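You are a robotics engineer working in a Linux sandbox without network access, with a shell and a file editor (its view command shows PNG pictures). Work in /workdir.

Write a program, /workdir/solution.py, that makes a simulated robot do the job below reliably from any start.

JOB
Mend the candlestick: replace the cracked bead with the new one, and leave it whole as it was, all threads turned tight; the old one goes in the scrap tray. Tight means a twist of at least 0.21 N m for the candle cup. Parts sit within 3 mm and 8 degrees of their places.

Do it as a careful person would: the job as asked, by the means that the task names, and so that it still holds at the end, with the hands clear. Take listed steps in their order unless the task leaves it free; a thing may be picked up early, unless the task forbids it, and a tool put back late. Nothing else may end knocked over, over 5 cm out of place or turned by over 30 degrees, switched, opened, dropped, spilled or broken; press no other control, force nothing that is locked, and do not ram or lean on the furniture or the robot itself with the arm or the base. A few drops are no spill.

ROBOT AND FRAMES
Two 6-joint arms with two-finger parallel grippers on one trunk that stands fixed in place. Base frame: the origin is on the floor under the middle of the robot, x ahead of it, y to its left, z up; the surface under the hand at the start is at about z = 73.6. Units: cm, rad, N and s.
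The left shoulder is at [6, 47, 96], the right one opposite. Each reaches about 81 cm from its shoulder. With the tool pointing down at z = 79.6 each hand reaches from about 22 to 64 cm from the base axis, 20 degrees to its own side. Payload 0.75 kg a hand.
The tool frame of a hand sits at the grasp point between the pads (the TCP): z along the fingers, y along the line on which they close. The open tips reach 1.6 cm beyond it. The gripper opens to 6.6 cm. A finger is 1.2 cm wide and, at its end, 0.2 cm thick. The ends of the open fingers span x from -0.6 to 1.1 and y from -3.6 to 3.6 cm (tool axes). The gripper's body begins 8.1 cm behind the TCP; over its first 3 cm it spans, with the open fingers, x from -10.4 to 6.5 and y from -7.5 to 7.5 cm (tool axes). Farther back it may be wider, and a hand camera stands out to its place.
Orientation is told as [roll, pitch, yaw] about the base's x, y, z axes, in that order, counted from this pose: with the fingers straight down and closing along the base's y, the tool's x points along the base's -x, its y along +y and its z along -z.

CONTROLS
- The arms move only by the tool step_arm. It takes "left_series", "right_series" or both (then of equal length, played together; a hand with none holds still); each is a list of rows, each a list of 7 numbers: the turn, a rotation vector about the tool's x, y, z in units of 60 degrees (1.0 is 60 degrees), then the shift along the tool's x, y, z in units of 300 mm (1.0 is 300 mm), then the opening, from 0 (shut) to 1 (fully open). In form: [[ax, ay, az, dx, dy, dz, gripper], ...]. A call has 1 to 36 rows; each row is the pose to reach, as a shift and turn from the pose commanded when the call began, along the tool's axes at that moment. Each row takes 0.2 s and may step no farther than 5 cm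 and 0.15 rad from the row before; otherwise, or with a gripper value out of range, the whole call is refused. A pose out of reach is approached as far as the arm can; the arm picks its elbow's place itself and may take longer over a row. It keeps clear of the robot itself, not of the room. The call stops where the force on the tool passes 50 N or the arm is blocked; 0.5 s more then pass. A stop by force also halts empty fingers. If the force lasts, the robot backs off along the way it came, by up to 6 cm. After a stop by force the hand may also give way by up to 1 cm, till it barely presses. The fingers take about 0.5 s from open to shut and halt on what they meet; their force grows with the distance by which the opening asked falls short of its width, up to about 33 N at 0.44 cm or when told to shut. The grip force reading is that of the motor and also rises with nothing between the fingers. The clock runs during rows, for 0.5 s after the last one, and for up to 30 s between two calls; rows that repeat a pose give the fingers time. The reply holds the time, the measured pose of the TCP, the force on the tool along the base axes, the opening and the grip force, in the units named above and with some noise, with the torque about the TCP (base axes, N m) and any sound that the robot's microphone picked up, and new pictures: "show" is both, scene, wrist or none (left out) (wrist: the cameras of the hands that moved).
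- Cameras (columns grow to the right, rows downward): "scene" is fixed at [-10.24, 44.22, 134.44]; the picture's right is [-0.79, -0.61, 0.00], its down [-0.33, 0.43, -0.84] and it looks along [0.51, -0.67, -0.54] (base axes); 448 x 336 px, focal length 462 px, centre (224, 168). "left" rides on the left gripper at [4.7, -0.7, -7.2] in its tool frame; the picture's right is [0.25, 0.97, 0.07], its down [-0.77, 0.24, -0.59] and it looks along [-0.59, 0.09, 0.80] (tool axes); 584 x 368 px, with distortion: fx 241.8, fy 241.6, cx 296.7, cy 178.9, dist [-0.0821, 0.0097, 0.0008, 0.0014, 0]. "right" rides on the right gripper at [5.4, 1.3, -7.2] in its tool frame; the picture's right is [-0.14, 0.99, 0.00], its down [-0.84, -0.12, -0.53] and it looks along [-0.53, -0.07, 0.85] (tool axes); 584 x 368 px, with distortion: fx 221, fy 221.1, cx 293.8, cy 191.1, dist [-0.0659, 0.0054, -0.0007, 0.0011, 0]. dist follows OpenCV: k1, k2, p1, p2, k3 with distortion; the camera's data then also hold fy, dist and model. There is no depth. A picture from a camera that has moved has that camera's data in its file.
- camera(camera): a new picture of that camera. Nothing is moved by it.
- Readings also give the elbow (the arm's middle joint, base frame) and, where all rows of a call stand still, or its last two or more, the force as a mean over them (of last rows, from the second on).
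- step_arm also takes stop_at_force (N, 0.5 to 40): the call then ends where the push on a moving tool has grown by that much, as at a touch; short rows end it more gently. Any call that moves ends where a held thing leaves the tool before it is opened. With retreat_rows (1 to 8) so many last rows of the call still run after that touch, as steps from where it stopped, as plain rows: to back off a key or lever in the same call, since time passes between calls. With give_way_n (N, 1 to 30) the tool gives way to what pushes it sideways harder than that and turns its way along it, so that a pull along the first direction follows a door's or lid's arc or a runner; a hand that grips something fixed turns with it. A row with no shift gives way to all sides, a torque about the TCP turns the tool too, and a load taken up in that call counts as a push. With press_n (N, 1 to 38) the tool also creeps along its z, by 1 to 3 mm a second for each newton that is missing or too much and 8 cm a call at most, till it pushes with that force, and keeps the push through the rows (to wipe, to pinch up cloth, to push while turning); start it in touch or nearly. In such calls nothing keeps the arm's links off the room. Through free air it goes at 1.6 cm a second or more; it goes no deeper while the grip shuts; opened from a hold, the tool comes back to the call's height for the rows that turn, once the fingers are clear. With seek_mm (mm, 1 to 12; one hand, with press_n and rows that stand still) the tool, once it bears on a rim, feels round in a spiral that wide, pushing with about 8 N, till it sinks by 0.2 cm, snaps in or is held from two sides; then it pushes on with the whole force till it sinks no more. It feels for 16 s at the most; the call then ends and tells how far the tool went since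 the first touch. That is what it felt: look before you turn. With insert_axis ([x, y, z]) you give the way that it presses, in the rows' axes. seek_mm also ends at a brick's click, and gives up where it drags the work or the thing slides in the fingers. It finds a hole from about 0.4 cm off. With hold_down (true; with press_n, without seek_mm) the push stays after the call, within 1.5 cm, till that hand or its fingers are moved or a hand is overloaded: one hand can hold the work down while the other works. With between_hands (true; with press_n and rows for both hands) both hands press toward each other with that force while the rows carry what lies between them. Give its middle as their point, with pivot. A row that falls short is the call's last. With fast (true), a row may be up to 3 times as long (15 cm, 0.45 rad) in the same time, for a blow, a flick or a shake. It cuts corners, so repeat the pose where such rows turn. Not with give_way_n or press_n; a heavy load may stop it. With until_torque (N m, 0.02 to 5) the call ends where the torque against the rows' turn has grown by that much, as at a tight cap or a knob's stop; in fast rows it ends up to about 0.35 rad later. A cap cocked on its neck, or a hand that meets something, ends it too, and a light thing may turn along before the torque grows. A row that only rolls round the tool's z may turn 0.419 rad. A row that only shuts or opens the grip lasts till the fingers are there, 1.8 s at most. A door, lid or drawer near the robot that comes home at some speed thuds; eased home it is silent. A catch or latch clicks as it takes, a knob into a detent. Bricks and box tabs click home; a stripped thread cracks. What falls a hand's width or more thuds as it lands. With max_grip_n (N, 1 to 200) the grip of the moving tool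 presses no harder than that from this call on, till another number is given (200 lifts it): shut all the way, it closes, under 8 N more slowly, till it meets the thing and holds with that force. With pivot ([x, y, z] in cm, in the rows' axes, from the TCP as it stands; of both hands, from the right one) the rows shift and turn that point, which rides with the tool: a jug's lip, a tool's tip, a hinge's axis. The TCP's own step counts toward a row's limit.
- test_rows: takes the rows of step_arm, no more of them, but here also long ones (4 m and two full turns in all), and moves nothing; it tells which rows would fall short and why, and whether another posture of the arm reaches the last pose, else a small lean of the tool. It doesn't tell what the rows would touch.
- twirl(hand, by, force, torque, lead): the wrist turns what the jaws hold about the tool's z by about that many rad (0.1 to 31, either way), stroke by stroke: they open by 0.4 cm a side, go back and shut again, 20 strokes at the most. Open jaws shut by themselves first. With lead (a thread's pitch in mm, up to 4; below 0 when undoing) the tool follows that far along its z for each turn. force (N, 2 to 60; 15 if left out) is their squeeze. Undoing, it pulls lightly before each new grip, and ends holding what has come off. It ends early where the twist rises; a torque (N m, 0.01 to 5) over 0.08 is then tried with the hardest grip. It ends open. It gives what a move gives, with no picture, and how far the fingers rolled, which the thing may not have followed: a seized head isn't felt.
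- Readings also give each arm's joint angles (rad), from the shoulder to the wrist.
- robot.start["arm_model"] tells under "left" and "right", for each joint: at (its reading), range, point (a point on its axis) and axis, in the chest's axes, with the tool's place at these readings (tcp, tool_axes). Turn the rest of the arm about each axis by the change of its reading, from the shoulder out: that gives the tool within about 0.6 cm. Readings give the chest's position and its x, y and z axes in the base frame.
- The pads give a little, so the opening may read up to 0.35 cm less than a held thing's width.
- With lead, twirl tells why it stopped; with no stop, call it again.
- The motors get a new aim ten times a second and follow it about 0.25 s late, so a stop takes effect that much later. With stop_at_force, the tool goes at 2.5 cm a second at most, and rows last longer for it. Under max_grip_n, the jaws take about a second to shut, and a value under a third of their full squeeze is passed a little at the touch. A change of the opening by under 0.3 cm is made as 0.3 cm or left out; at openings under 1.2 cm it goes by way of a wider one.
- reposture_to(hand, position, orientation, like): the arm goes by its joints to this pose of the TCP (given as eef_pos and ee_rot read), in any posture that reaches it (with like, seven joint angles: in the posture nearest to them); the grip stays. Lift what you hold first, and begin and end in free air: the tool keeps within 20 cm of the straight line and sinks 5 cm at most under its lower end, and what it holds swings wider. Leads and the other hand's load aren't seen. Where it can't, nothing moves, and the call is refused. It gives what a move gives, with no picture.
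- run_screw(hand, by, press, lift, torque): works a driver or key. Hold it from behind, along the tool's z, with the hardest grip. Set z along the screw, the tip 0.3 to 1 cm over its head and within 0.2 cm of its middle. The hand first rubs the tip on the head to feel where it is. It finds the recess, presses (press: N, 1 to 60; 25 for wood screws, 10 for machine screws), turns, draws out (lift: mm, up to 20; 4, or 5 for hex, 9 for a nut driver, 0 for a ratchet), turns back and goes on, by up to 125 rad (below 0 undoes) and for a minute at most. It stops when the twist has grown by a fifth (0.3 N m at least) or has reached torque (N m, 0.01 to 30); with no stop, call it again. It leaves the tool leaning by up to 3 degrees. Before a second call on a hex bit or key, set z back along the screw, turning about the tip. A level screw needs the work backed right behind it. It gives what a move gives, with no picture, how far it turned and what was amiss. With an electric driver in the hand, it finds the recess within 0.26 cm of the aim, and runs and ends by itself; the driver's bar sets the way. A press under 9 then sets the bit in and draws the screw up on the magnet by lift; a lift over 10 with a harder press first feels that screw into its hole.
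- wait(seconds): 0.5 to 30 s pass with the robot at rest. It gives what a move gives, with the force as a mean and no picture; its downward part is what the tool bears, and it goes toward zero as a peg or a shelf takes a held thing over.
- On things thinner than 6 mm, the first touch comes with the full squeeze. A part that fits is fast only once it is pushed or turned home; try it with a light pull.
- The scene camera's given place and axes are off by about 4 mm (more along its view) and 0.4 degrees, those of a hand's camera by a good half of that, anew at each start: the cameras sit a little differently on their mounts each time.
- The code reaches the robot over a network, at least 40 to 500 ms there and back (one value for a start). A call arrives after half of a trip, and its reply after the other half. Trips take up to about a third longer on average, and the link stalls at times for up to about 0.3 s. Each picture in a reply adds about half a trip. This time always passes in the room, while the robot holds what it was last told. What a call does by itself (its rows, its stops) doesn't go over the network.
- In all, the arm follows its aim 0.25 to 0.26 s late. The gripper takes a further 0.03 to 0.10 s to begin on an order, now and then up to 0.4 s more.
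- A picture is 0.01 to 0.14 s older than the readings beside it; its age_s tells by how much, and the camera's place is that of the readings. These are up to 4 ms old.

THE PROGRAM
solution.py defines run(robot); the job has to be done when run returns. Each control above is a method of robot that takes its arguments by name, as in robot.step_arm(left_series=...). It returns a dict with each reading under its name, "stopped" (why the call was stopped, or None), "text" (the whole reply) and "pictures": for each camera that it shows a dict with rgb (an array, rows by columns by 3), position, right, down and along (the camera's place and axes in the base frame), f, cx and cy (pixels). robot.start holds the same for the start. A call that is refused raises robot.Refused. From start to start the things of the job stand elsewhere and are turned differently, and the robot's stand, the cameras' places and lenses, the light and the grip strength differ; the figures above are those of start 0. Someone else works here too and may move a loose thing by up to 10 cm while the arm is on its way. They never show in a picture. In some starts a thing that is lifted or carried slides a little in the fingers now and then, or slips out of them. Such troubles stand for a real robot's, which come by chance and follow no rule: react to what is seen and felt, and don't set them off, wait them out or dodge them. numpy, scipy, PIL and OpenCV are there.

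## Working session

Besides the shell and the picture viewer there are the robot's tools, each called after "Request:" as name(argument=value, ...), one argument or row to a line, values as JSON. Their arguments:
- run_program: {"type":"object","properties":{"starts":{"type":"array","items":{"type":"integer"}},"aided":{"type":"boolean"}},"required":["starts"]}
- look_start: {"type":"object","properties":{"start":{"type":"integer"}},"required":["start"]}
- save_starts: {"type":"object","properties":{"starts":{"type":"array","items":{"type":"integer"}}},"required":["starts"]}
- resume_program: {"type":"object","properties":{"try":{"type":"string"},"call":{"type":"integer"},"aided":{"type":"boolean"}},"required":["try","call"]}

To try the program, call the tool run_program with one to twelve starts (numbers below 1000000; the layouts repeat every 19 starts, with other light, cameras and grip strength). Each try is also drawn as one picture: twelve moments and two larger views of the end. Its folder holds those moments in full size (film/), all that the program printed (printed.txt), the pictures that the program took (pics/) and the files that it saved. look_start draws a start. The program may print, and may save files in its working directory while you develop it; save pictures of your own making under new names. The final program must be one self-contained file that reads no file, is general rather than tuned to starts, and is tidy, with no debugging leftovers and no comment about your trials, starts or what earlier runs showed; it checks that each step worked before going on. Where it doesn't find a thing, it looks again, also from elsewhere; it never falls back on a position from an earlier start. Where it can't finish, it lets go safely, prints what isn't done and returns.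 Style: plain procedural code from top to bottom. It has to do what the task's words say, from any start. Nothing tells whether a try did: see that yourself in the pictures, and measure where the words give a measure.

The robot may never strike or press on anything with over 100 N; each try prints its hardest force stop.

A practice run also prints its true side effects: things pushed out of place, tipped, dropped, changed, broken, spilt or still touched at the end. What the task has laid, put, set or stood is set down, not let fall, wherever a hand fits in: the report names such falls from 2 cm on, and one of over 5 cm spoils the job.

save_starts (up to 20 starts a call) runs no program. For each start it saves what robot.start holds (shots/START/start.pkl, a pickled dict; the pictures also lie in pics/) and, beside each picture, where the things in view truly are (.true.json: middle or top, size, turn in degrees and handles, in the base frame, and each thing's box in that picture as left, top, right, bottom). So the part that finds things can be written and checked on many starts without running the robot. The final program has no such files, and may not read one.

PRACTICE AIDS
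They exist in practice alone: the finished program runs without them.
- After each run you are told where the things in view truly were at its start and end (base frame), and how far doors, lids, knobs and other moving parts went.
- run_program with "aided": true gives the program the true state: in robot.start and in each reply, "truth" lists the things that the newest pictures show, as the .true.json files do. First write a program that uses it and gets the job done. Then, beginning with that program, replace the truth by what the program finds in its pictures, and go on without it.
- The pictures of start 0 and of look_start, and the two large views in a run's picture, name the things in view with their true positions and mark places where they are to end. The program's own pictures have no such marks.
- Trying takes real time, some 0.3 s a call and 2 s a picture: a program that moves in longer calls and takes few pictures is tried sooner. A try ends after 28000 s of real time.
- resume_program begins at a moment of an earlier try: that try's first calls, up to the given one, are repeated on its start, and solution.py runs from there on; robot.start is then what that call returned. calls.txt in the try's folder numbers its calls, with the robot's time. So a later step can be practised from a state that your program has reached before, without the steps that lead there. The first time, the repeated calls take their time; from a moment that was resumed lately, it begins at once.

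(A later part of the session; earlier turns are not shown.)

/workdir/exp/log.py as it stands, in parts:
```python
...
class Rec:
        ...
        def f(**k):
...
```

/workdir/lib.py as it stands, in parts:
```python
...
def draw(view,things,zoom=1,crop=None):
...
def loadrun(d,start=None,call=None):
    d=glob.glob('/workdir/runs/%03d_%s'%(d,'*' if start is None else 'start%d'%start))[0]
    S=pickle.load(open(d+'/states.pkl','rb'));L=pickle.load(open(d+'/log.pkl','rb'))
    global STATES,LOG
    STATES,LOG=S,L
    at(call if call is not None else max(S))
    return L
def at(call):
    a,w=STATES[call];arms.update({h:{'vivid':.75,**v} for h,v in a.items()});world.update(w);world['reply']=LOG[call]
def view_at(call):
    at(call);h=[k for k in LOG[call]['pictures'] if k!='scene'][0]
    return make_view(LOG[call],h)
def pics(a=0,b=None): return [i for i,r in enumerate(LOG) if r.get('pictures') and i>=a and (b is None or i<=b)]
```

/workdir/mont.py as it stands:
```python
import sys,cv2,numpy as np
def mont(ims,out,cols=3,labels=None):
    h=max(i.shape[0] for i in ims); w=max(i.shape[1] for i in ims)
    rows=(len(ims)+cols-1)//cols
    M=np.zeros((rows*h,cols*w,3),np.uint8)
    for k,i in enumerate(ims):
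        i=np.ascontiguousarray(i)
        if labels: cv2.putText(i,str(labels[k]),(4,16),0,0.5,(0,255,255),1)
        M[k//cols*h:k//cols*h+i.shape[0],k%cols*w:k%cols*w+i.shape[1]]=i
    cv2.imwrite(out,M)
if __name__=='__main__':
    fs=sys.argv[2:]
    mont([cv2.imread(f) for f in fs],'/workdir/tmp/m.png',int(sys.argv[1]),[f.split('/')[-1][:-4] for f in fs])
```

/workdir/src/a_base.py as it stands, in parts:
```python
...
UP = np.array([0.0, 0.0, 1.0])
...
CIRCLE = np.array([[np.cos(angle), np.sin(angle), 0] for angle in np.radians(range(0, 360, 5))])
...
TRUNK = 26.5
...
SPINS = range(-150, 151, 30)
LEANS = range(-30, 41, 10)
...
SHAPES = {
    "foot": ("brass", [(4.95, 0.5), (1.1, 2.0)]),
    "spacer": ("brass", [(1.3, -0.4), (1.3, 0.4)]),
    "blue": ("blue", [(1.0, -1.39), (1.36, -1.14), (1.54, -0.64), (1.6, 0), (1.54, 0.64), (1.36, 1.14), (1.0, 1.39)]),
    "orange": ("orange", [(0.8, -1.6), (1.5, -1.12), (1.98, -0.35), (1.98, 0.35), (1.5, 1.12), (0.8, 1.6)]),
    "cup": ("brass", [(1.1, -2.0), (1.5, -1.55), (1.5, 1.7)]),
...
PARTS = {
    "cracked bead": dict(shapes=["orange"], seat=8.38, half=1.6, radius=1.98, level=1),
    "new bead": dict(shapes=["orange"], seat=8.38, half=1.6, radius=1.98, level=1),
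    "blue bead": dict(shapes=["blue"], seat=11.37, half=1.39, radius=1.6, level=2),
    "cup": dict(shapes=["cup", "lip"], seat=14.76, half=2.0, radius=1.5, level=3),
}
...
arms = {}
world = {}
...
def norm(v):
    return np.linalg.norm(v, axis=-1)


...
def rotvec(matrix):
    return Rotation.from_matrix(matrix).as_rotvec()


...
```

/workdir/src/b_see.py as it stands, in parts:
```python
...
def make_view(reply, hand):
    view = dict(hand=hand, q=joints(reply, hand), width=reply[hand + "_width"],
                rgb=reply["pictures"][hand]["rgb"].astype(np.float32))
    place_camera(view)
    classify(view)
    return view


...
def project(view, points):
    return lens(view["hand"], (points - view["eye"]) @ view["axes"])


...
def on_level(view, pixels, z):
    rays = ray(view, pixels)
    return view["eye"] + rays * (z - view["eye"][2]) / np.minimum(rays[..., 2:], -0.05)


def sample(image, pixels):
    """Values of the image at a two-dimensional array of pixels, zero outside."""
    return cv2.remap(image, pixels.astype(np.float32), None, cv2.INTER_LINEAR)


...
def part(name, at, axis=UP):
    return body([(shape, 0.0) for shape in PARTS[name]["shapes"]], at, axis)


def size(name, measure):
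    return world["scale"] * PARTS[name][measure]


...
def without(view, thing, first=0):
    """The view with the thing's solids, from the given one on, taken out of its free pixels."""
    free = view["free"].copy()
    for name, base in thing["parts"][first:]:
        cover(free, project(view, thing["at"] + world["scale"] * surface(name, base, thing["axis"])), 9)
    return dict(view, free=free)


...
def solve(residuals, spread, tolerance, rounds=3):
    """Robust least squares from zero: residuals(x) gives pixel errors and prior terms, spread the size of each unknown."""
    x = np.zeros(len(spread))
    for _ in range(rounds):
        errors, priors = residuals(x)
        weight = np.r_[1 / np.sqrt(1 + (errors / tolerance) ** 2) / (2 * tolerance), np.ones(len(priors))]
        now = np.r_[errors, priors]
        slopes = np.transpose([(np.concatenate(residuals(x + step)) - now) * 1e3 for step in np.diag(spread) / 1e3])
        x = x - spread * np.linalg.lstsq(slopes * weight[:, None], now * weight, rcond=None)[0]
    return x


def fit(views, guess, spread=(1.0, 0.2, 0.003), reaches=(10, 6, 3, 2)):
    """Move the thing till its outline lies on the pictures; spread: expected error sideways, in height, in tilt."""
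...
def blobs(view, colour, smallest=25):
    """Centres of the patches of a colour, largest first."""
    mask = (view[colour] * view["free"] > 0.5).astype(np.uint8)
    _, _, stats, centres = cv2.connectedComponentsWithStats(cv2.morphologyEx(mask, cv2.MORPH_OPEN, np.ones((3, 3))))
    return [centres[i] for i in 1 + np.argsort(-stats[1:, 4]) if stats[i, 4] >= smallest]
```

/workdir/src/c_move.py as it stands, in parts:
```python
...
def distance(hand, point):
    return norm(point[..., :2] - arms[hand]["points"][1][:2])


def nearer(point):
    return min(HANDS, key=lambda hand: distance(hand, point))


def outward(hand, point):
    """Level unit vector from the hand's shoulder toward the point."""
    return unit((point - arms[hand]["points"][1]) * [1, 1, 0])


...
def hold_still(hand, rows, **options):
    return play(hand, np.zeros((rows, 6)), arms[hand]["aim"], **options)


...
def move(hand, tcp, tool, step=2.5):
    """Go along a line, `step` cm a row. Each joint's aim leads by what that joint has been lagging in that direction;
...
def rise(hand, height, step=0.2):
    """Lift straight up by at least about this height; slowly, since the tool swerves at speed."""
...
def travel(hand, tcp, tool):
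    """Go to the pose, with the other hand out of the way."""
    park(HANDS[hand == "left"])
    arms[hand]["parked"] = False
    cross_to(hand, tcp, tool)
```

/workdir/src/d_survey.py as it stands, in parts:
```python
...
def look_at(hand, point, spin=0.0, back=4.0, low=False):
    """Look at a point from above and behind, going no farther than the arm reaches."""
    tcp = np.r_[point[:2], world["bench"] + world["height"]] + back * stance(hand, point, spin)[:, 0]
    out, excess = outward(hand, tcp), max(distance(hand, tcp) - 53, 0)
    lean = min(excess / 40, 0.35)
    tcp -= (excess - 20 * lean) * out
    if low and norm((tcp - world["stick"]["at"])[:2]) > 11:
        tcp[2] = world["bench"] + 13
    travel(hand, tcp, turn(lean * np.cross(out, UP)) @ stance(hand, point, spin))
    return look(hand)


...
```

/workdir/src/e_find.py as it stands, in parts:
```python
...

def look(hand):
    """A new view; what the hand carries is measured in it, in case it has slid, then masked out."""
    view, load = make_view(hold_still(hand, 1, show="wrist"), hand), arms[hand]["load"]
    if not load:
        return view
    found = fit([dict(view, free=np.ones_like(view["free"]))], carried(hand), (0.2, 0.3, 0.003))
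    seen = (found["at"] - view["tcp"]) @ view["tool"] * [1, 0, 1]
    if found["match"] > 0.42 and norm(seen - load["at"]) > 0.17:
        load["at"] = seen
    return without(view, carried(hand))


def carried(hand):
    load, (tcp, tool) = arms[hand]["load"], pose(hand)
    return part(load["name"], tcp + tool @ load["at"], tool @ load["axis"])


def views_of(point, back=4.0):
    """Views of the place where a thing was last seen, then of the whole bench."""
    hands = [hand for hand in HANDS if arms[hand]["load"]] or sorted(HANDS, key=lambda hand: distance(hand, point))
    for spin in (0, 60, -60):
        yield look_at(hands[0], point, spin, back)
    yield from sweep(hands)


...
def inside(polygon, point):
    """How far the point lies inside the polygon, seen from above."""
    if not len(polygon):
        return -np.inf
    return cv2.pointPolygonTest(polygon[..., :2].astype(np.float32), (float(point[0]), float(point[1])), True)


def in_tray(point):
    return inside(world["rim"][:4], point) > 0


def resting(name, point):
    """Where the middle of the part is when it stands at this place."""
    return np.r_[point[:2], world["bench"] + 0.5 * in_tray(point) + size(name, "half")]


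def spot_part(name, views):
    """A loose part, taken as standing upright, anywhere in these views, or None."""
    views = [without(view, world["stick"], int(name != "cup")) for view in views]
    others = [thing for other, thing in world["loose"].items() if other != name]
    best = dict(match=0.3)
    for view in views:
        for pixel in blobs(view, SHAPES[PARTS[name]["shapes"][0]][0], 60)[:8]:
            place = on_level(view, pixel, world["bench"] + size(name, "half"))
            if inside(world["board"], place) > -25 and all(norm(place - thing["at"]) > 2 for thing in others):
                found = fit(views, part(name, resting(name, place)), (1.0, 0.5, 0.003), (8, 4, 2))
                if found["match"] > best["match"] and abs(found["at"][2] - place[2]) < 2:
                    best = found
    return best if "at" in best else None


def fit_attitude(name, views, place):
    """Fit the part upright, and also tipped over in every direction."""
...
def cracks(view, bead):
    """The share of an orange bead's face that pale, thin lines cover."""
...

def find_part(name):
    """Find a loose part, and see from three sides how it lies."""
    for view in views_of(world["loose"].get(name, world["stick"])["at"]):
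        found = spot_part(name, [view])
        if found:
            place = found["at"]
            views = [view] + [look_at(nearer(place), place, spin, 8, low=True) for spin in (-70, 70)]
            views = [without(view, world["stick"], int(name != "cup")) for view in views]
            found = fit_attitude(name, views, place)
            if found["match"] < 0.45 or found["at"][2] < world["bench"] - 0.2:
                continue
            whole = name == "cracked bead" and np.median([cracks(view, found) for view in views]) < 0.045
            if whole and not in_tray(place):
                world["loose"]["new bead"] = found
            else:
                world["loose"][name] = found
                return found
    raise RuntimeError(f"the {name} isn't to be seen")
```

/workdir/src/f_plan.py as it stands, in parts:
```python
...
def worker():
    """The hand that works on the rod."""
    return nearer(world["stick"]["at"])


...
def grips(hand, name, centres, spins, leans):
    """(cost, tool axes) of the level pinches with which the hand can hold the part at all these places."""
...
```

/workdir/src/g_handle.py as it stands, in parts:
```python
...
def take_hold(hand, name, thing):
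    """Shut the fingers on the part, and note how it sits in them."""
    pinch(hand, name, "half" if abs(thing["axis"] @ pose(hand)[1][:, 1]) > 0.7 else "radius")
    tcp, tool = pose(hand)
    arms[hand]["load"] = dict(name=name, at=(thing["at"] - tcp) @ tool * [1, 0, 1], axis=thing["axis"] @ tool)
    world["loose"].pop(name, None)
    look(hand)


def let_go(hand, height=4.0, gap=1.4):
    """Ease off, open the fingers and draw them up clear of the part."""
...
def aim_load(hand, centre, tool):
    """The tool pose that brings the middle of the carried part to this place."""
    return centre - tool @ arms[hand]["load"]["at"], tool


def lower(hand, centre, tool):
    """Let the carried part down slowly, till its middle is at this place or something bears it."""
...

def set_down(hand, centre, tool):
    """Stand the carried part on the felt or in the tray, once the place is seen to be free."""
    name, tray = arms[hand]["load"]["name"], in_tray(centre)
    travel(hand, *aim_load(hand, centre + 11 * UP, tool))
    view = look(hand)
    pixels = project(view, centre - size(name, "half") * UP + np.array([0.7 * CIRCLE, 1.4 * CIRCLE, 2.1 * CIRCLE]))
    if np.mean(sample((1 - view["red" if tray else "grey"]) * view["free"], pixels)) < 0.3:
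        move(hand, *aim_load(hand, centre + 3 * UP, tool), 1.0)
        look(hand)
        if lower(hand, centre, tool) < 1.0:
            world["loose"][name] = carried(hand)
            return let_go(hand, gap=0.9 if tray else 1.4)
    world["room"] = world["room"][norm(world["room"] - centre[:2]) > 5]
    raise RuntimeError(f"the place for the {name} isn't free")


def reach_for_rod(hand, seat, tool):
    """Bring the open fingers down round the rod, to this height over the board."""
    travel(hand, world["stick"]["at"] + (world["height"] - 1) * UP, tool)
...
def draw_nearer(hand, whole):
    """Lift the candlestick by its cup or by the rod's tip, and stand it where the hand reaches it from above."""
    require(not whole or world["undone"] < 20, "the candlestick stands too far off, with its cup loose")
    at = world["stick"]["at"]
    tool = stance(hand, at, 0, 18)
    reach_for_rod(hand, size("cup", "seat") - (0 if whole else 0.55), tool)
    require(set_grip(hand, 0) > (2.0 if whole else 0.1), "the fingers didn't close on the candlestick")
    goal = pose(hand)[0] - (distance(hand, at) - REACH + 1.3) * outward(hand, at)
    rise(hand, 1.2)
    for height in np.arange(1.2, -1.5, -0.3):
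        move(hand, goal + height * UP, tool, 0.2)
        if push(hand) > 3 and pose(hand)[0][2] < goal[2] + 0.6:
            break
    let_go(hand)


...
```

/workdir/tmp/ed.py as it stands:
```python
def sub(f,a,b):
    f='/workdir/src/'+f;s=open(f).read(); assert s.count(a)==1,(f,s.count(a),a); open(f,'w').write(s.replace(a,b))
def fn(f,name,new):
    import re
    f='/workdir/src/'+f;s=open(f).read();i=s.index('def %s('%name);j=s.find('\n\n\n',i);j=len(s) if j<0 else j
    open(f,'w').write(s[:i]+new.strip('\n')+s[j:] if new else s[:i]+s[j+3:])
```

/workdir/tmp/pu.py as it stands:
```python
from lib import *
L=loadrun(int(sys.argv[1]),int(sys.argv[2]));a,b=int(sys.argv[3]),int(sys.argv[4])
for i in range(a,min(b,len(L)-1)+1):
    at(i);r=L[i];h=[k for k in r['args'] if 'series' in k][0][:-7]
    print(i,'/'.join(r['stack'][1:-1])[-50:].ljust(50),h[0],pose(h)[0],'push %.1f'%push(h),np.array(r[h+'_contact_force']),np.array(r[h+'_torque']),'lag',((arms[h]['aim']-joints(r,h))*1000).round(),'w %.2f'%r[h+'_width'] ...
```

View /workdir/tmp/a.png

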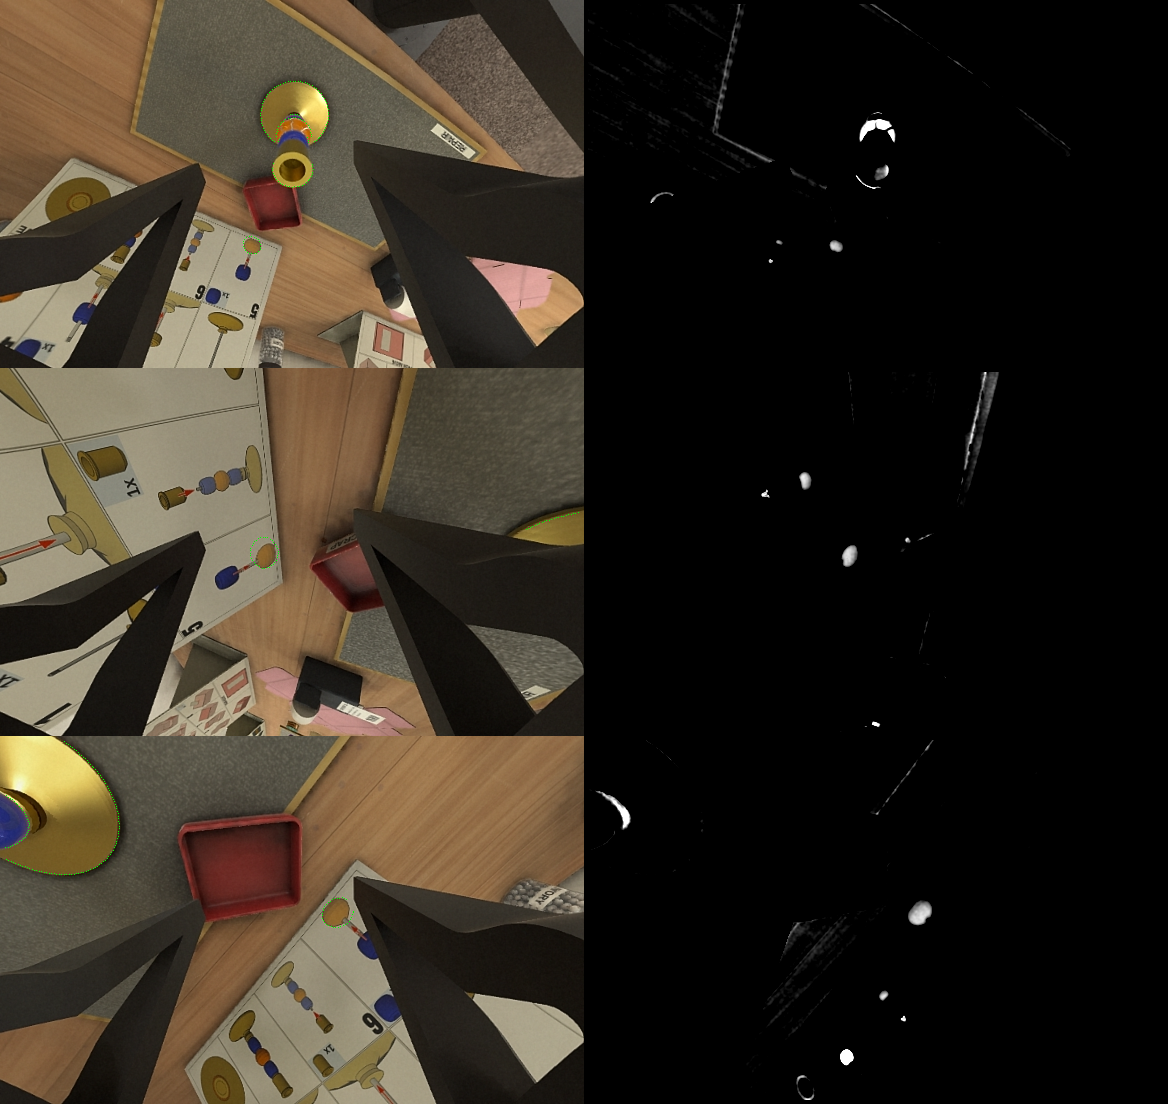

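```bash
cd /workdir && sed -n 20,90p runs/022_start114/notes.txt | cut -c1-200
```

```text
213 plan (right,cracked bead,[0. 0. 1.],([37.76 -2.75 82.42],[37.76 -2.75 90.26]),([ 32.65 -20.54  76.36]),0.30) -> (0.52,right,R(az54,lean-0),R(az45,lean-0))
235 lift_off (right,cracked bead) -> None
244 lower (right,[ 32.65 -20.54  76.36],R(az45,lean-0)) -> -0.17
247 set_down (right,[ 32.65 -20.54  76.36],R(az45,lean-0)) -> None
254 find_tray () -> [ 32.66 -20.42  77.  ]
263 find_part (cracked bead) -> <[ 32.82 -20.36  76.22]  m0.50>
263 scrap (cracked bead) -> None
266 find_stick () -> 0
276 find_part (new bead) -> <[33.11  9.68 75.89]  m0.94>
276 plan (right,new bead,[-0. -0.  1.],([33.11  9.68 75.89]),([37.69 -2.79 82.53],[37.69 -2.79 90.37]),5) -> (5.29,right,R(az34,lean20),R(az54,lean20))
293 pick_up (right,new bead,R(az34,lean20)) -> None
294    ! heard: thud stopped in row 11 (right hand): the held thing left the tool; the commanded pose is now the measured one
294 thread FAILED the new bead slipped out of the fingers
294 put_on FAILED the new bead slipped out of the fingers
299 find_stick () -> 0
319 find_part (new bead) -> <[21.63 14.78 75.96] [-0.53  0.23  0.81] m0.71>
319 plan (right,new bead,[-0.53  0.23  0.81],([21.63 14.78 75.96]),([37.73 -2.83 82.54],[37.73 -2.83 90.38]),5) -> (inf,right,None,None)
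319 plan (left,new bead,[-0.53  0.23  0.81],([21.63 14.78 75.96]),([28.8  12.8  75.86]),0.80) -> (38.57,left,R(az157,lean30),R(az-176,lean40))
319 plan (right,new bead,[-0.53  0.23  0.81],([21.63 14.78 75.96]),([ 40.4  -12.4   75.86]),0.80) -> (inf,right,None,None)
334 pick_up (left,new bead,R(az157,lean30)) -> None
343 lower (left,[28.8  12.8  75.86],R(az-176,lean40)) -> 0.07
347 set_down (left,[28.8  12.8  75.86],R(az-176,lean40)) -> None
358 find_part (new bead) -> <[21.89 12.88 75.96] [-0.65  0.    0.76] m0.59>
358 plan (right,new bead,[-0.65  0.    0.76],([21.89 12.88 75.96]),([37.73 -2.83 82.54],[37.73 -2.83 90.38]),5) -> (inf,right,None,None)
358 plan (left,new bead,[-0.65  0.    0.76],([21.89 12.88 75.96]),([28.8  12.8  75.86]),0.80) -> (36.20,left,R(az180,lean30),R(az-176,lean40))
358 plan (right,new bead,[-0.65  0.    0.76],([21.89 12.88 75.96]),([ 40.4  -12.4   75.86]),0.80) -> (inf,right,None,None)
373 pick_up (left,new bead,R(az180,lean30)) -> None
382 lower (left,[28.8  12.8  75.86],R(az-176,lean40)) -> 0.14
385 set_down (left,[28.8  12.8  75.86],R(az-176,lean40)) -> None
396 find_part (new bead) -> <[22.03 13.26 76.08] [ 0.9   0.42 -0.08] m0.48>
396 plan (right,new bead,[ 0.9   0.42 -0.08],([22.03 13.26 76.08]),([37.73 -2.83 82.54],[37.73 -2.83 90.38]),5) -> (inf,right,None,None)
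396 plan (left,new bead,[ 0.9   0.42 -0.08],([22.03 13.26 76.08]),([28.8  12.8  75.86]),0.80) -> (35.45,left,R(az-155,lean40),R(az4,lean-30))
396 plan (right,new bead,[ 0.9   0.42 -0.08],([22.03 13.26 76.08]),([ 40.4  -12.4   75.86]),0.80) -> (inf,right,None,None)
406 pick_up FAILED the new bead isn't where it lay
406 put_on FAILED the new bead isn't where it lay
411 find_stick () -> 0
421 find_part (new bead) -> <[21.89 13.24 75.96] [-0.62 -0.02  0.79] m0.75>
421 plan (right,new bead,[-0.62 -0.02  0.79],([21.89 13.24 75.96]),([37.78 -2.76 82.57],[37.78 -2.76 90.42]),5) -> (inf,right,None,None)
421 plan (left,new bead,[-0.62 -0.02  0.79],([21.89 13.24 75.96]),([28.8  12.8  75.86]),0.80) -> (34.83,left,R(az-178,lean30),R(az-176,lean40))
421 plan (right,new bead,[-0.62 -0.02  0.79],([21.89 13.24 75.96]),([ 40.4  -12.4   75.86]),0.80) -> (inf,right,None,None)
435 pick_up (left,new bead,R(az-178,lean30)) -> None
444 lower (left,[28.8  12.8  75.86],R(az-176,lean40)) -> 0.10
447 set_down (left,[28.8  12.8  75.86],R(az-176,lean40)) -> None
468 find_part (new bead) -> <[21.86 12.47 75.92] [-0.64 -0.03  0.77] m0.71>
468 plan (right,new bead,[-0.64 -0.03  0.77],([21.86 12.47 75.92]),([37.78 -2.76 82.57],[37.78 -2.76 90.42]),5) -> (inf,right,None,None)
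468 plan (left,new bead,[-0.64 -0.03  0.77],([21.86 12.47 75.92]),([28.8  12.8  75.86]),0.80) -> (35.83,left,R(az-177,lean30),R(az-176,lean40))
468 plan (right,new bead,[-0.64 -0.03  0.77],([21.86 12.47 75.92]),([ 40.4  -12.4   75.86]),0.80) -> (inf,right,None,None)
482 pick_up (left,new bead,R(az-177,lean30)) -> None
492 lower (left,[28.8  12.8  75.86],R(az-176,lean40)) -> 0.11
496 set_down (left,[28.8  12.8  75.86],R(az-176,lean40)) -> None
507 find_part (new bead) -> <[21.98 12.24 76.03]  m0.52>
507 plan (right,new bead,[-0. -0.  1.],([21.98 12.24 76.03]),([37.78 -2.76 82.57],[37.78 -2.76 90.42]),5) -> (68.78,right,R(az-45,lean-30),R(az174,lean-20))
507 plan (left,new bead,[-0. -0.  1.],([21.98 12.24 76.03]),([28.8  12.8  75.86]),0.80) -> (8.12,left,R(az175,lean30),R(az154,lean30))
507 plan (right,new bead,[-0. -0.  1.],([21.98 12.24 76.03]),([ 40.4  -12.4   75.86]),0.80) -> (27.44,right,R(az-45,lean-30),R(az-165,lean-20))
522 pick_up (left,new bead,R(az175,lean30)) -> None
530 lower (left,[28.8  12.8  75.86],R(az154,lean30)) -> 0.01
533 set_down (left,[28.8  12.8  75.86],R(az154,lean30)) -> None
544 find_part (new bead) -> <[29.   12.44 75.94] [-0.62  0.07  0.78] m0.88>
544 plan (right,new bead,[-0.62  0.07  0.78],([29.   12.44 75.94]),([37.78 -2.76 82.57],[37.78 -2.76 90.42]),5) -> (196.95,right,R(az84,lean20),R(az54,lean20))
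544 plan (left,new bead,[-0.62  0.07  0.78],([29.   12.44 75.94]),([28.8  12.8  75.86]),0.80) -> (10.15,left,R(az174,lean-0),R(az-176,lean40))
544 plan (right,new bead,[-0.62  0.07  0.78],([29.   12.44 75.94]),([ 40.4  -12.4   75.86]),0.80) -> (36.01,right,R(az84,lean20),R(az15,lean10))
561 pick_up (left,new bead,R(az174,lean-0)) -> None
569 lower (left,[28.8  12.8  75.86],R(az-176,lean40)) -> 0.00
572 set_down (left,[28.8  12.8  75.86],R(az-176,lean40)) -> None
583 find_part (new bead) -> <[28.71 12.41 75.83]  m0.88>
583 plan (right,new bead,[-0. -0.  1.],([28.71 12.41 75.83]),([37.78 -2.76 82.57],[37.78 -2.76 90.42]),5) -> (5.98,right,R(az69,lean20),R(az54,lean20))
602 pick_up (right,new bead,R(az69,lean20)) -> None
621 lower (right,[37.66 -2.82 82.53],R(az54,lean19)) -> 0.05
621 thread (right,R(az54,lean20)) -> None
627 find_stick () -> 1
627 put_on (new bead) -> None
```

```bash
cd /workdir && python3 tmp/pu.py 22 114 329 350 | cut -c1-100,125-; cat > tmp/v.py <<'E'
from lib import *
L=loadrun(22,114)
ims=[];P=pics(315,358)
print(P)
P=[p for p in P if p>=329][:9]
for c in P:
    v=view_at(c);ld=arms[v['hand']]['load'];print(c,v['tcp'],ld and (ld['at'],carried(v['hand'])['axis']))
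    ims.append(draw(v,[carried(v['hand']) if ld else world['loose'].get('new bead')]))
mont(ims,'tmp/a.png',3,P)
E
python3 tmp/v.py
```

```text
329 fetch/pick_up/look/hold_still                      l [21.7  14.8  76.39] push 2.7 [ 0.3 -1.9  2.[ -7.  -2.   1. -15.   0.  14.] w 6.60
330 fetch/pick_up/settle/move/send                     l [21.7  14.8  76.39] push 1.8 [ 0.2 -2.1  0.ag [-10.  -2.  -3. -14.  14.  14.] w 6.60
331 fetch/pick_up/settle/move/send                     l [21.77 14.89 76.41] push 2.6 [ 1.1 -0.7  1.ag [ -7.  -2.  -4. -18.  14.  14.] w 6.60
332 fetch/pick_up/take_hold/pinch/set_grip/hold_still  l [21.74 14.92 76.43] push 0.7 [-0.1 -0.4  0.ag [ -7.  -2.  -4. -18.  12.  14.] w 3.75
333 fetch/pick_up/take_hold/look/hold_still            l [21.74 14.92 76.43] push 1.3 [ 0.1 -0.3  0.ag [ -7.  -2.  -4. -18.  12.  14.] w 3.75
334 fetch/pick_up/rise/move/send                       l [21.61 15.05 78.97] push -1.5 [ 1.5 -2.1 -3lag [ -6. -40.  -1. -19.  12.  13.] w 3.75
335 fetch/set_down/travel/cross_to/move/send           l [21.73 15.19 93.77] push -2.8 [ 0.1  0.1 -3lag [  2. -33. -20. -12.   8.  18.] w 3.75
336 fetch/set_down/travel/cross_to/move/send           l [29.01 12.87 93.83] push -1.8 [-5.   4.3 -1lag [ -2.  -2. -22.  -9.  10.  14.] w 3.75
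337 fetch/set_down/travel/cross_to/move/send           l [28.82 12.92 87.16] push -0.2 [-0.3 -0.2  0lag [  0.  -4.  -5. -14.   2.   9.] w 3.75
338 fetch/set_down/look/hold_still                     l [28.82 12.92 87.16] push 1.2 [0.3 0.1 1.3] [  0.  -4.  -5. -14.   2.   9.] w 3.75
339 fetch/set_down/move/send                           l [28.94 12.77 79.37] push 1.4 [ 2.1 -1.2  0.ag [-5. -5.  3. -5. -2.  3.] w 3.75
340 fetch/set_down/look/hold_still                     l [28.94 12.77 79.37] push 1.6 [ 1.2 -1.7  1.ag [-5. -5.  3. -5. -2.  3.] w 3.75
341 fetch/set_down/lower/move/send                     l [28.82 12.78 77.43] push 0.8 [ 1.5 -1.7  0.ag [ -6.  -4.  -2. -12.   1.   9.] w 3.75
342 fetch/set_down/lower/move/send                     l [29.03 12.61 76.5 ] push -0.8 [-3.6  3.3  1lag [ -6. -10.  -9. -12.  -5.   4.] w 3.75
343 fetch/set_down/lower/move/send                     l [29.01 12.48 76.43] push 14.7 [ 6.2 -3.  11lag [ -4.  -7.   9. -24.  -9.  10.] w 3.75
344 fetch/set_down/let_go/move/send                    l [28.96 12.53 76.41] push 1.8 [0.3 0.  2.1] [ -4.  -7.  -1. -15.  -2.  10.] w 3.75
345 fetch/set_down/let_go/set_grip/hold_still          l [28.97 12.52 76.4 ] push 1.6 [ 0.2 -0.5  1.ag [ -4.  -7.  -1. -15.  -1.  10.] w 5.15
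346 fetch/set_down/let_go/rise/move/send               l [28.71 12.76 79.84] push -0.0 [ 3.4 -3.3 -2lag [ -4. -45.  -4. -15.  10.  19.] w 5.15
347 fetch/set_down/let_go/rise/move/send               l [28.91 12.61 80.36] push -1.8 [ 1.1 -1.6 -2lag [ -4. -38. -19. -13.   7.  14.] w 5.15
348 nd_part/views_of/look_at/travel/cross_to/move/send l [28.74 12.77 93.56] push -2.2 [-0.6  1.8 -2lag [  1. -38. -29.  -5.  11.  15.] w 6.55
349 nd_part/views_of/look_at/travel/cross_to/move/send l [26.9  15.75 94.  ] push 0.2 [ 3.4 -4.5  0.[  6. -29.  -7. -18.   4.  21.] w 6.55
350 nd_part/views_of/look_at/travel/cross_to/move/send l [26.79 15.84 94.07] push 0.7 [ 3.6 -4.   0.ag [  6. -27.  -8. -19.   8.  16.] w 6.55
[315, 319, 323, 325, 327, 329, 333, 338, 340, 351, 354, 358]
329 [21.7  14.8  76.39] None
333 [21.74 14.92 76.43] (array([0.23, 0.  , 0.47]), array([-0.53,  0.23,  0.81]))
338 [28.82 12.92 87.16] (array([0.23, 0.  , 0.47]), array([-0.44, -0.03,  0.9 ]))
340 [28.94 12.77 79.37] (array([0.23, 0.  , 0.47]), array([-0.44, -0.03,  0.9 ]))
351 [26.77 15.86 94.01] None
354 [14.04 11.78 87.58] None
358 [27.59 18.07 87.24] None
```

View /workdir/tmp/a.png

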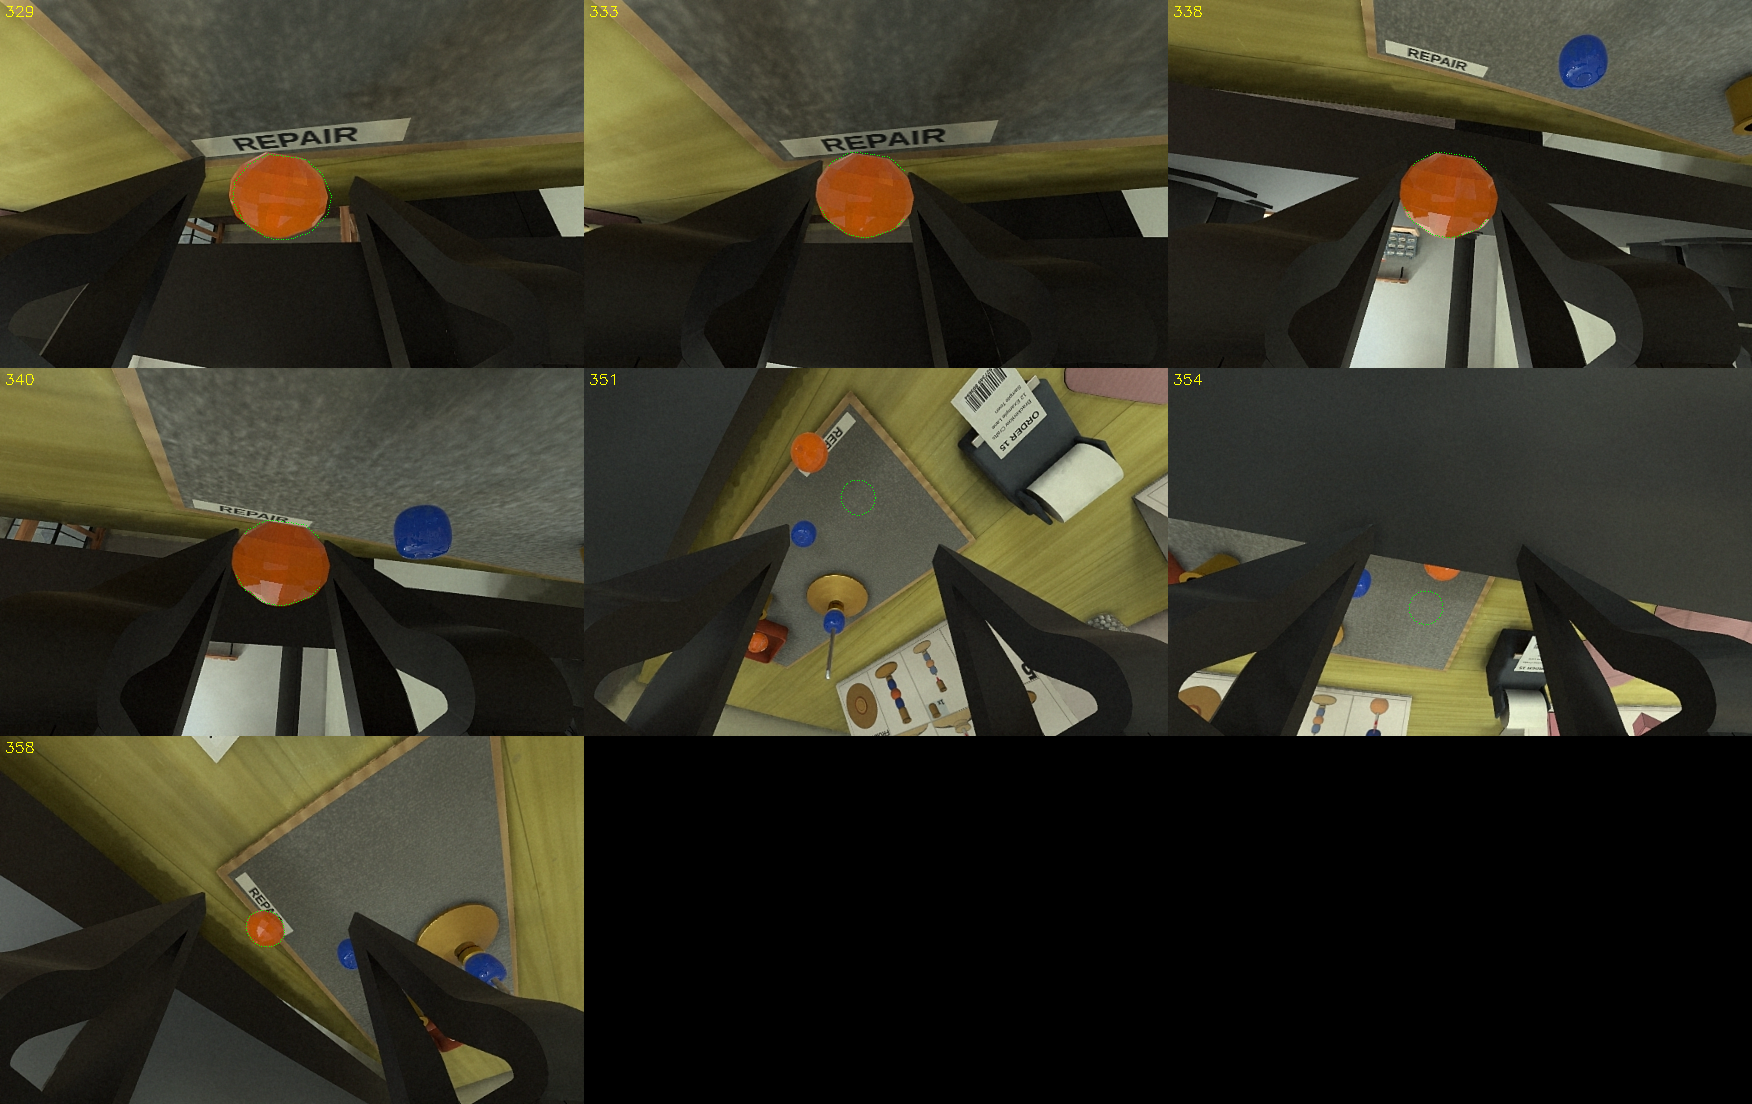

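```bash
cd /workdir && python3 tmp/pu.py 22 122 50 66 | cut -c1-95,130-; cat > tmp/sp.py <<'E'
from lib import *
L=loadrun(int(sys.argv[1]),int(sys.argv[2]));last=None
for i in range(24,len(L)):
    at(i)
    if 'stick' not in world: continue
    p=world['stick']['at']
    if last is None or norm((p-last)[:2])>float(sys.argv[3]): print(i,'/'.join(L[i]['stack'][:-2]),p,'%.1f'%distance(worker(),p));last=p
E
python3 tmp/sp.py 22 122 0.4|head -30;python3 tmp/sp.py 22 115 0.4
```

```text
50 on_top/draw_nearer/reach_for_rod/move/send         r [41.98 -0.75 89.88] push 2.7 [0.9 1.8 26. 15. -0. -9.  2.] w 6.59
51 on_top/draw_nearer/reach_for_rod/look/hold_still   r [41.98 -0.75 89.88] push 1.1 [0.4 1.1 16. 15. -0. -9.  2.] w 6.59
52 on_top/draw_nearer/reach_for_rod/settle/move/send  r [41.94 -0.85 89.66] push 2.3 [1.8 1.6 26. 10.  2. -5.  4.] w 6.59
53 on_top/draw_nearer/set_grip/hold_still             r [42.03 -0.92 89.66] push 0.9 [-0.5  0.6.  6. 10.  2. -5.  4.] w 2.92
54 on_top/draw_nearer/rise/move/send                  r [41.72 -1.26 89.79] push -12.0 [ -4.2  g [  0. -30. -16.   1.  -4.   2.] w 2.92
55 on_top/draw_nearer/rise/move/send                  r [41.95 -0.96 90.2 ] push -12.3 [ -4.2  g [ -1. -30.  -5.   1. -12.   2.] w 2.92
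56 on_top/draw_nearer/rise/move/send                  r [42.   -0.92 90.25] push -8.9 [ 1.7  1.-1. -30.  -4.   2. -10.  -0.] w 2.92
57 on_top/draw_nearer/move/send                       r [40.44 -2.78 90.12] push 0.6 [ 6.5  8.83. -33.  13.   3.  -5.   0.] w 2.92
58 on_top/draw_nearer/move/send                       r [40.43 -2.79 90.12] push -0.3 [ 4.9  7.-4. -33.  12.   6.  -5.   0.] w 2.92
59 on_top/draw_nearer/move/send                       r [40.36 -2.89 90.19] push -6.1 [-0.4 -0.-6. -27.  -7.   8.   2.   0.] w 2.92
60 on_top/draw_nearer/move/send                       r [40.57 -2.85 90.12] push 2.0 [4.9 7.8 1-25.  13.   3.  -5.   2.] w 2.92
61 on_top/draw_nearer/move/send                       r [40.62 -2.79 90.13] push 2.8 [4.9 7.4 2-21.  20.   3. -11.   2.] w 2.92
62 on_top/draw_nearer/move/send                       r [40.77 -2.67 90.11] push 8.3 [4.1 5.8 79. 18. -1.  2.  6.] w 2.92
63 on_top/draw_nearer/let_go/move/send                r [40.77 -2.67 90.11] push 5.7 [5.2 6.1 58. 15. -1.  2.  4.] w 2.92
64 on_top/draw_nearer/let_go/set_grip/hold_still      r [40.77 -2.67 90.11] push 0.0 [-0.3  0.1.  8. 15. -1.  2.  4.] w 4.32
65 on_top/draw_nearer/let_go/rise/move/send           r [40.74 -2.75 93.99] push -2.6 [ 0.6 -0. 0. -29.  -6.   1.   2.   4.] w 4.32
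66 d_stick/views_of/look_at/travel/cross_to/move/send r [40.7  -2.87 97.08] push -2.5 [ 0.6  0. 0. -26. -11.   3.   4.   4.] w 6.59
24 find_tray/views_of/look_at/travel/park/cross_to/move [41.95 -0.93 74.68] 58.4
68 take_off/on_top/find_stick/views_of/look_at/look [41.75 -1.4  74.75] 58.0
97 take_off/on_top/find_stick/views_of/look_at/look [41.13 -2.06 74.72] 57.0
140 take_off/unscrew/grip_cup/wind/look [41.02 -2.47 74.68] 56.7
198 take_off/on_top/find_stick/views_of/look_at/look [40.84 -3.07 74.74] 56.1
24 find_tray/views_of/look_at/travel/park/cross_to/move [40.7  12.02 74.88] 49.3
98 take_off/unscrew/grip_cup/wind/look [41.16 12.04 74.89] 49.6
161 take_off/on_top/find_stick/views_of/look_at/look [41.78 11.84 74.87] 50.2
435 screw_on/tighten/grip_cup/wind/look [42.22 11.81 74.66] 50.5
472 screw_on/on_top/find_stick/views_of/look_at/look [42.65 11.55 74.91] 51.0
```

```bash
cd /workdir && grep -h "heard" runs/0{18,20,22}_*/notes.txt | sed 's/.*heard: //' | cut -c1-60 | sort | uniq -c; cp -r src old/src4; cat > tmp/v.py <<'E'
from lib import *
import lib
for d in sorted(glob.glob('runs/022_*')):
    L=loadrun(22,int(d[14:]));o={}
    for c in pics(24):
        at(c);h=[k for k in L[c]['pictures']][0]
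        if not arms[h]['load']: continue
        v=view_at(c);v['free'][:]=1;t=carried(h)
        F=[fit([v],dict(t,at=t['at']-s*UP),(0.2,0.3,0.003)) for s in np.arange(0,3.1,.6)]
        far=[f for f in F if norm(f['at']-t['at'])>0.5] or [dict(match=0,at=t['at'])]
        b=max(far,key=lambda f:f['match'])
        o.setdefault(arms[h]['load']['name'],[]).append((F[0]['match'],b['match']))
        if b['match']>F[0]['match'] and c<140: print('   ',c,'%.2f %.2f'%(F[0]['match'],b['match']),b['at']-t['at'])
    print(d[9:],*[f"{k[:4]} own {np.min(v,0)[0]:.2f}/{np.median(v,0)[0]:.2f} slid {np.max(v,0)[1]:.2f} |" for k,v in o.items()])
E
python3 tmp/v.py
```

```text
     15 thud
      1 thud stopped in row 11 (right hand): the held thing left the
      1 thud stopped in row 9 (right hand): the held thing left the 
start114 cup own 0.50/0.75 slid 0.39 | blue own 0.71/0.84 slid 0.39 | crac own 0.44/0.77 slid 0.40 | new  own 0.61/0.75 slid 0.10 |
start115 cup own 0.68/0.82 slid 0.42 | blue own 0.80/0.87 slid 0.40 | crac own 0.62/0.68 slid 0.17 | new  own 0.84/0.92 slid 0.32 |
start116 cup own 0.81/0.86 slid 0.36 | blue own 0.85/0.87 slid 0.49 | crac own 0.61/0.71 slid 0.39 | new  own 0.85/0.87 slid 0.03 |
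    128 0.25 0.71 [ 0.1   0.08 -2.94]
    132 0.17 0.48 [ 0.13  0.07 -2.95]
    134 0.20 0.71 [ 0.14  0.06 -2.95]
start117 cup own 0.11/0.19 slid 0.71 |
start118 cup own 0.66/0.70 slid 0.41 | blue own 0.90/0.93 slid 0.46 | crac own 0.58/0.65 slid 0.15 | new  own 0.88/0.94 slid 0.45 |
start119 cup own 0.70/0.76 slid 0.41 | blue own 0.85/0.91 slid 0.38 | crac own 0.66/0.73 slid 0.13 | new  own 0.76/0.80 slid 0.35 |
start120 cup own 0.68/0.79 slid 0.34 | blue own 0.83/0.89 slid 0.40 | crac own 0.73/0.78 slid 0.19 | new  own 0.90/0.92 slid 0.34 |
start122 cup own 0.54/0.61 slid 0.39 | blue own 0.87/0.91 slid 0.29 | crac own 0.72/0.78 slid 0.19 | new  own 0.77/0.82 slid 0.10 |
start123 cup own 0.82/0.86 slid 0.26 | blue own 0.87/0.90 slid 0.38 | crac own 0.72/0.82 slid 0.38 | new  own 0.88/0.90 slid 0.09 |
start124 cup own 0.74/0.79 slid 0.41 | blue own 0.87/0.93 slid 0.37 | crac own 0.74/0.78 slid 0.42 | new  own 0.86/0.89 slid 0.07 |
start129 cup own 0.69/0.73 slid 0.30 | blue own 0.73/0.85 slid 0.46 | crac own 0.72/0.81 slid 0.35 | new  own 0.76/0.80 slid 0.34 |
start131 cup own 0.76/0.85 slid 0.35 | blue own 0.69/0.80 slid 0.40 | crac own 0.70/0.73 slid 0.45 | new  own 0.79/0.81 slid 0.06 |
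```

```bash
cd /workdir && grep "heard" runs/0{18,22}_*/notes.txt | cut -c1-100; cat tmp/ed.py; cat > tmp/e.py <<'E'
from tmp.ed import *
fn('src/e_find.py','look','''def look(hand):
    """A new view; what the hand carries is measured in it, in case it has slid, then masked out."""
    view, load = make_view(hold_still(hand, 1, show="wrist"), hand), arms[hand]["load"]
    if not load:
        return view
    unmasked, thing = [dict(view, free=np.ones_like(view["free"]))], carried(hand)
    fits = (fit(unmasked, dict(thing, at=thing["at"] - slide * UP), (0.2, 0.3, 0.003)) for slide in 0.6 * np.arange(6))
    found = next(fits)
    if found["match"] < 0.42:
        slid = max(fits, key=lambda other: other["match"])
        found = slid if slid["match"] > found["match"] + 0.2 else found
    seen = (found["at"] - view["tcp"]) @ view["tool"] * [1, 0, 1]
    if found["match"] > 0.42 and norm(seen - load["at"]) > 0.17:
        load["at"] = seen
    return without(view, carried(hand))
''')
sub('src/g_handle.py','''    arms[hand]["load"] = dict(name=name, at=(thing["at"] - tcp) @ tool * [1, 0, 1], axis=thing["axis"] @ tool)''',
'''    arms[hand]["load"] = dict(name=name, at=(thing["at"] - tcp) @ tool * [1, 0, 1], axis=thing["axis"] @ tool, rest=0)''')
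fn('src/g_handle.py','set_down','''def set_down(hand, centre, tool):
    """Stand the carried part on the felt or in the tray, once the place is seen and felt to be free.
    A part that touches down too high at two places is taken to hang that much lower in the fingers."""
    load, tray = arms[hand]["load"], in_tray(centre)
    travel(hand, *aim_load(hand, centre + 11 * UP, tool))
    view, name = look(hand), load["name"]
    pixels = project(view, centre - size(name, "half") * UP + np.array([0.7 * CIRCLE, 1.4 * CIRCLE, 2.1 * CIRCLE]))
    if np.mean(sample((1 - view["red" if tray else "grey"]) * view["free"], pixels)) < 0.3:
        move(hand, *aim_load(hand, centre + 3 * UP, tool), 1.0)
        look(hand)
        rest = lower(hand, centre, tool)
        if rest < load["rest"] + 1.0:
            world["loose"][name] = carried(hand)
            return let_go(hand, gap=0.9 if tray else 1.4)
        load["rest"] = rest
    world["room"] = world["room"][norm(world["room"] - centre[:2]) > 5]
    raise RuntimeError(f"the place for the {name} isn't free")
''')
fn('src/f_plan.py','plan','''def tilt_of(name, level):
    """Degrees from upright, given the upward share of the part's axis; a bead stands on either end."""
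    return np.degrees(np.arccos(np.clip(level if name == "cup" else abs(level), -1, 1)))


def plan(hand, name, axis, starts, ends, care):
    """(cost, hand, tool axes to pick, tool axes to put down); care is the cost of a degree of tilt at the end."""
    spins, best = SPINS, (np.inf, hand, None, None)
    if abs(axis[2]) < 0.96:
        out = outward(hand, starts[0])
        along = np.degrees(np.arctan2(np.cross(axis, out)[2], axis @ out))
        spins = [spin for spin in along + np.arange(-270, 271, 90) if abs(spin) < 160]
    puts = grips(hand, name, ends, SPINS, LEANS)
    for pick_cost, pick in grips(hand, name, starts, spins, LEANS):
        pick_cost += 15 * sum(norm(rotvec(pick @ failed.T)) < 0.15 for failed in world["tried"])
        for put_cost, put in puts:
            tilt = tilt_of(name, put[2] @ (axis @ pick))
            rolls = tilt > 22 and abs(tilt - tilt_of(name, axis[2])) > 4
            cost = pick_cost + put_cost + care * (tilt + 40 * rolls)
            if cost < best[0]:
                best = cost, hand, pick, put
    return best
''')
sub('src/d_survey.py','''    tcp -= (excess - 20 * lean) * out
''','''    tcp -= (excess - 20 * lean) * out
    tcp[0] = max(tcp[0], TRUNK - 6.5)
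''')
fn('src/e_find.py','spot_part','''def spot_part(name, views, margin):
    """A loose part, taken as standing upright, in the tray or up to `margin` cm off the board, or None."""
    views = [without(view, world["stick"], int(name != "cup")) for view in views]
    others = [thing for other, thing in world["loose"].items() if other != name]
    best = dict(match=0.3)
    for view in views:
        for pixel in blobs(view, SHAPES[PARTS[name]["shapes"][0]][0], 60)[:8]:
            place = on_level(view, pixel, world["bench"] + size(name, "half"))
            near = in_tray(place) or inside(world["board"], place) > -margin
            if near and all(norm(place - thing["at"]) > 2 for thing in others):
                found = fit(views, part(name, resting(name, place)), (1.0, 0.5, 0.003), (8, 4, 2))
                if found["match"] > best["match"] and abs(found["at"][2] - place[2]) < 2:
                    best = found
    return best if "at" in best else None


def glimpses(name):
    """(view, place) wherever the part seems to lie. Beyond the board stands a leaflet with drawings of the parts,
    so that comes last, and takes all views together."""
    views = []
    for view in views_of(world["loose"].get(name, world["stick"])["at"]):
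        views.append(view)
        found = spot_part(name, [view], 3)
        if found:
            yield view, found["at"]
    found = spot_part(name, views, 25)
    if found:
        yield look_at(nearer(found["at"]), found["at"]), found["at"]
''')
fn('src/e_find.py','find_part','''def find_part(name):
    """Find a loose part, and see from three sides how it lies."""
    for first, place in glimpses(name):
        views = [first] + [look_at(nearer(place), place, spin, 8, low=True) for spin in (-70, 70)]
        views = [without(view, world["stick"], int(name != "cup")) for view in views]
        found = fit_attitude(name, views, place)
        if found["match"] < 0.45 or found["at"][2] < world["bench"] - 0.2:
            continue
        whole = name == "cracked bead" and np.median([cracks(view, found) for view in views]) < 0.045
        if whole and not in_tray(place):
            world["loose"]["new bead"] = found
        else:
            world["loose"][name] = found
            return found
    raise RuntimeError(f"the {name} isn't to be seen")
''')
sub('src/g_handle.py','''    rise(hand, 1.2)
    for height in np.arange(1.2, -1.5, -0.3):''','''    rise(hand, 2.4)
    for height in np.arange(2.4, -1.5, -0.3):''')
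sub('src/b_see.py','''    """Robust least squares from zero: residuals(x) gives pixel errors and prior terms, spread the size of each unknown."""''','''    """Robust least squares from zero: residuals(x) gives pixel errors and priors, spread the size of each unknown."""''')
E
python3 tmp/e.py; ./build.sh exp/log.py; awk 'length>120{print FILENAME": "FNR": "length}' src/*.py; cat exp/drop.py
```

```text
runs/018_start34/notes.txt:146    ! heard: thud stopped in row 9 (right hand): the held thing left t
runs/022_start114/notes.txt:294    ! heard: thud stopped in row 11 (right hand): the held thing left
def sub(f,a,b):
    f='/workdir/src/'+f;s=open(f).read(); assert s.count(a)==1,(f,s.count(a),a); open(f,'w').write(s.replace(a,b))
def fn(f,name,new):
    import re
    f='/workdir/src/'+f;s=open(f).read();i=s.index('def %s('%name);j=s.find('\n\n\n',i);j=len(s) if j<0 else j
    open(f,'w').write(s[:i]+new.strip('\n')+s[j:] if new else s[:i]+s[j+3:])
src/b_see.py: 207: 123


_cross=cross_to;CARRY=[0]
def cross_to(hand,tcp,tool):
    load=arms[hand]['load']
    if 'rng' not in globals():
        global rng,DROPS
        rng=np.random.default_rng(int(world['robot'].start['pictures']['left']['rgb'].sum()));k=rng.integers(1,7);DROPS={k,(k+rng.integers(1,6)-1)%6+1}
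    if load and not load.get('tested'):
        load['tested']=1;CARRY[0]+=1
        if CARRY[0] in DROPS:
            at,axes=pose(hand);level=max(world['bench']+world['height']-1,at[2]);share=rng.uniform(-.2,.9)
            if share<0 and at[2]<level-8: move(hand,np.r_[at[:2],level-6],axes,1.5)
            else:
                move(hand,np.r_[at[:2],level],axes,1.5);move(hand,np.r_[(at+abs(share)*(tcp-at))[:2],level],axes)
            note('DROP',load['name'],pose(hand)[0]);print('DROP',load['name'])
            try: set_grip(hand,6.6)
            except RuntimeError: pass
            set_grip(hand,0)
    _cross(hand,tcp,tool)Traceback (most recent call last):
  File "/workdir/tmp/e.py", line 2, in <module>
    fn('src/e_find.py','look','''def look(hand):
    ~~^^^^^^^^^^^^^^^^^^^^^^^^^^^^^^^^^^^^^^^^^^
        """A new view; what the hand carries is measured in it, in case it has slid, then masked out."""
        ^^^^^^^^^^^^^^^^^^^^^^^^^^^^^^^^^^^^^^^^^^^^^^^^^^^^^^^^^^^^^^^^^^^^^^^^^^^^^^^^^^^^^^^^^^^^^^^^
    ...<12 lines>...
        return without(view, carried(hand))
        ^^^^^^^^^^^^^^^^^^^^^^^^^^^^^^^^^^^
    ''')
    ^^^^
  File "/workdir/tmp/ed.py", line 5, in fn
    f='/workdir/src/'+f;s=open(f).read();i=s.index('def %s('%name);j=s.find('\n\n\n',i);j=len(s) if j<0 else j
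                          ~~~~^^^
FileNotFoundError: [Errno 2] No such file or directory: '/workdir/src/src/e_find.py'
```

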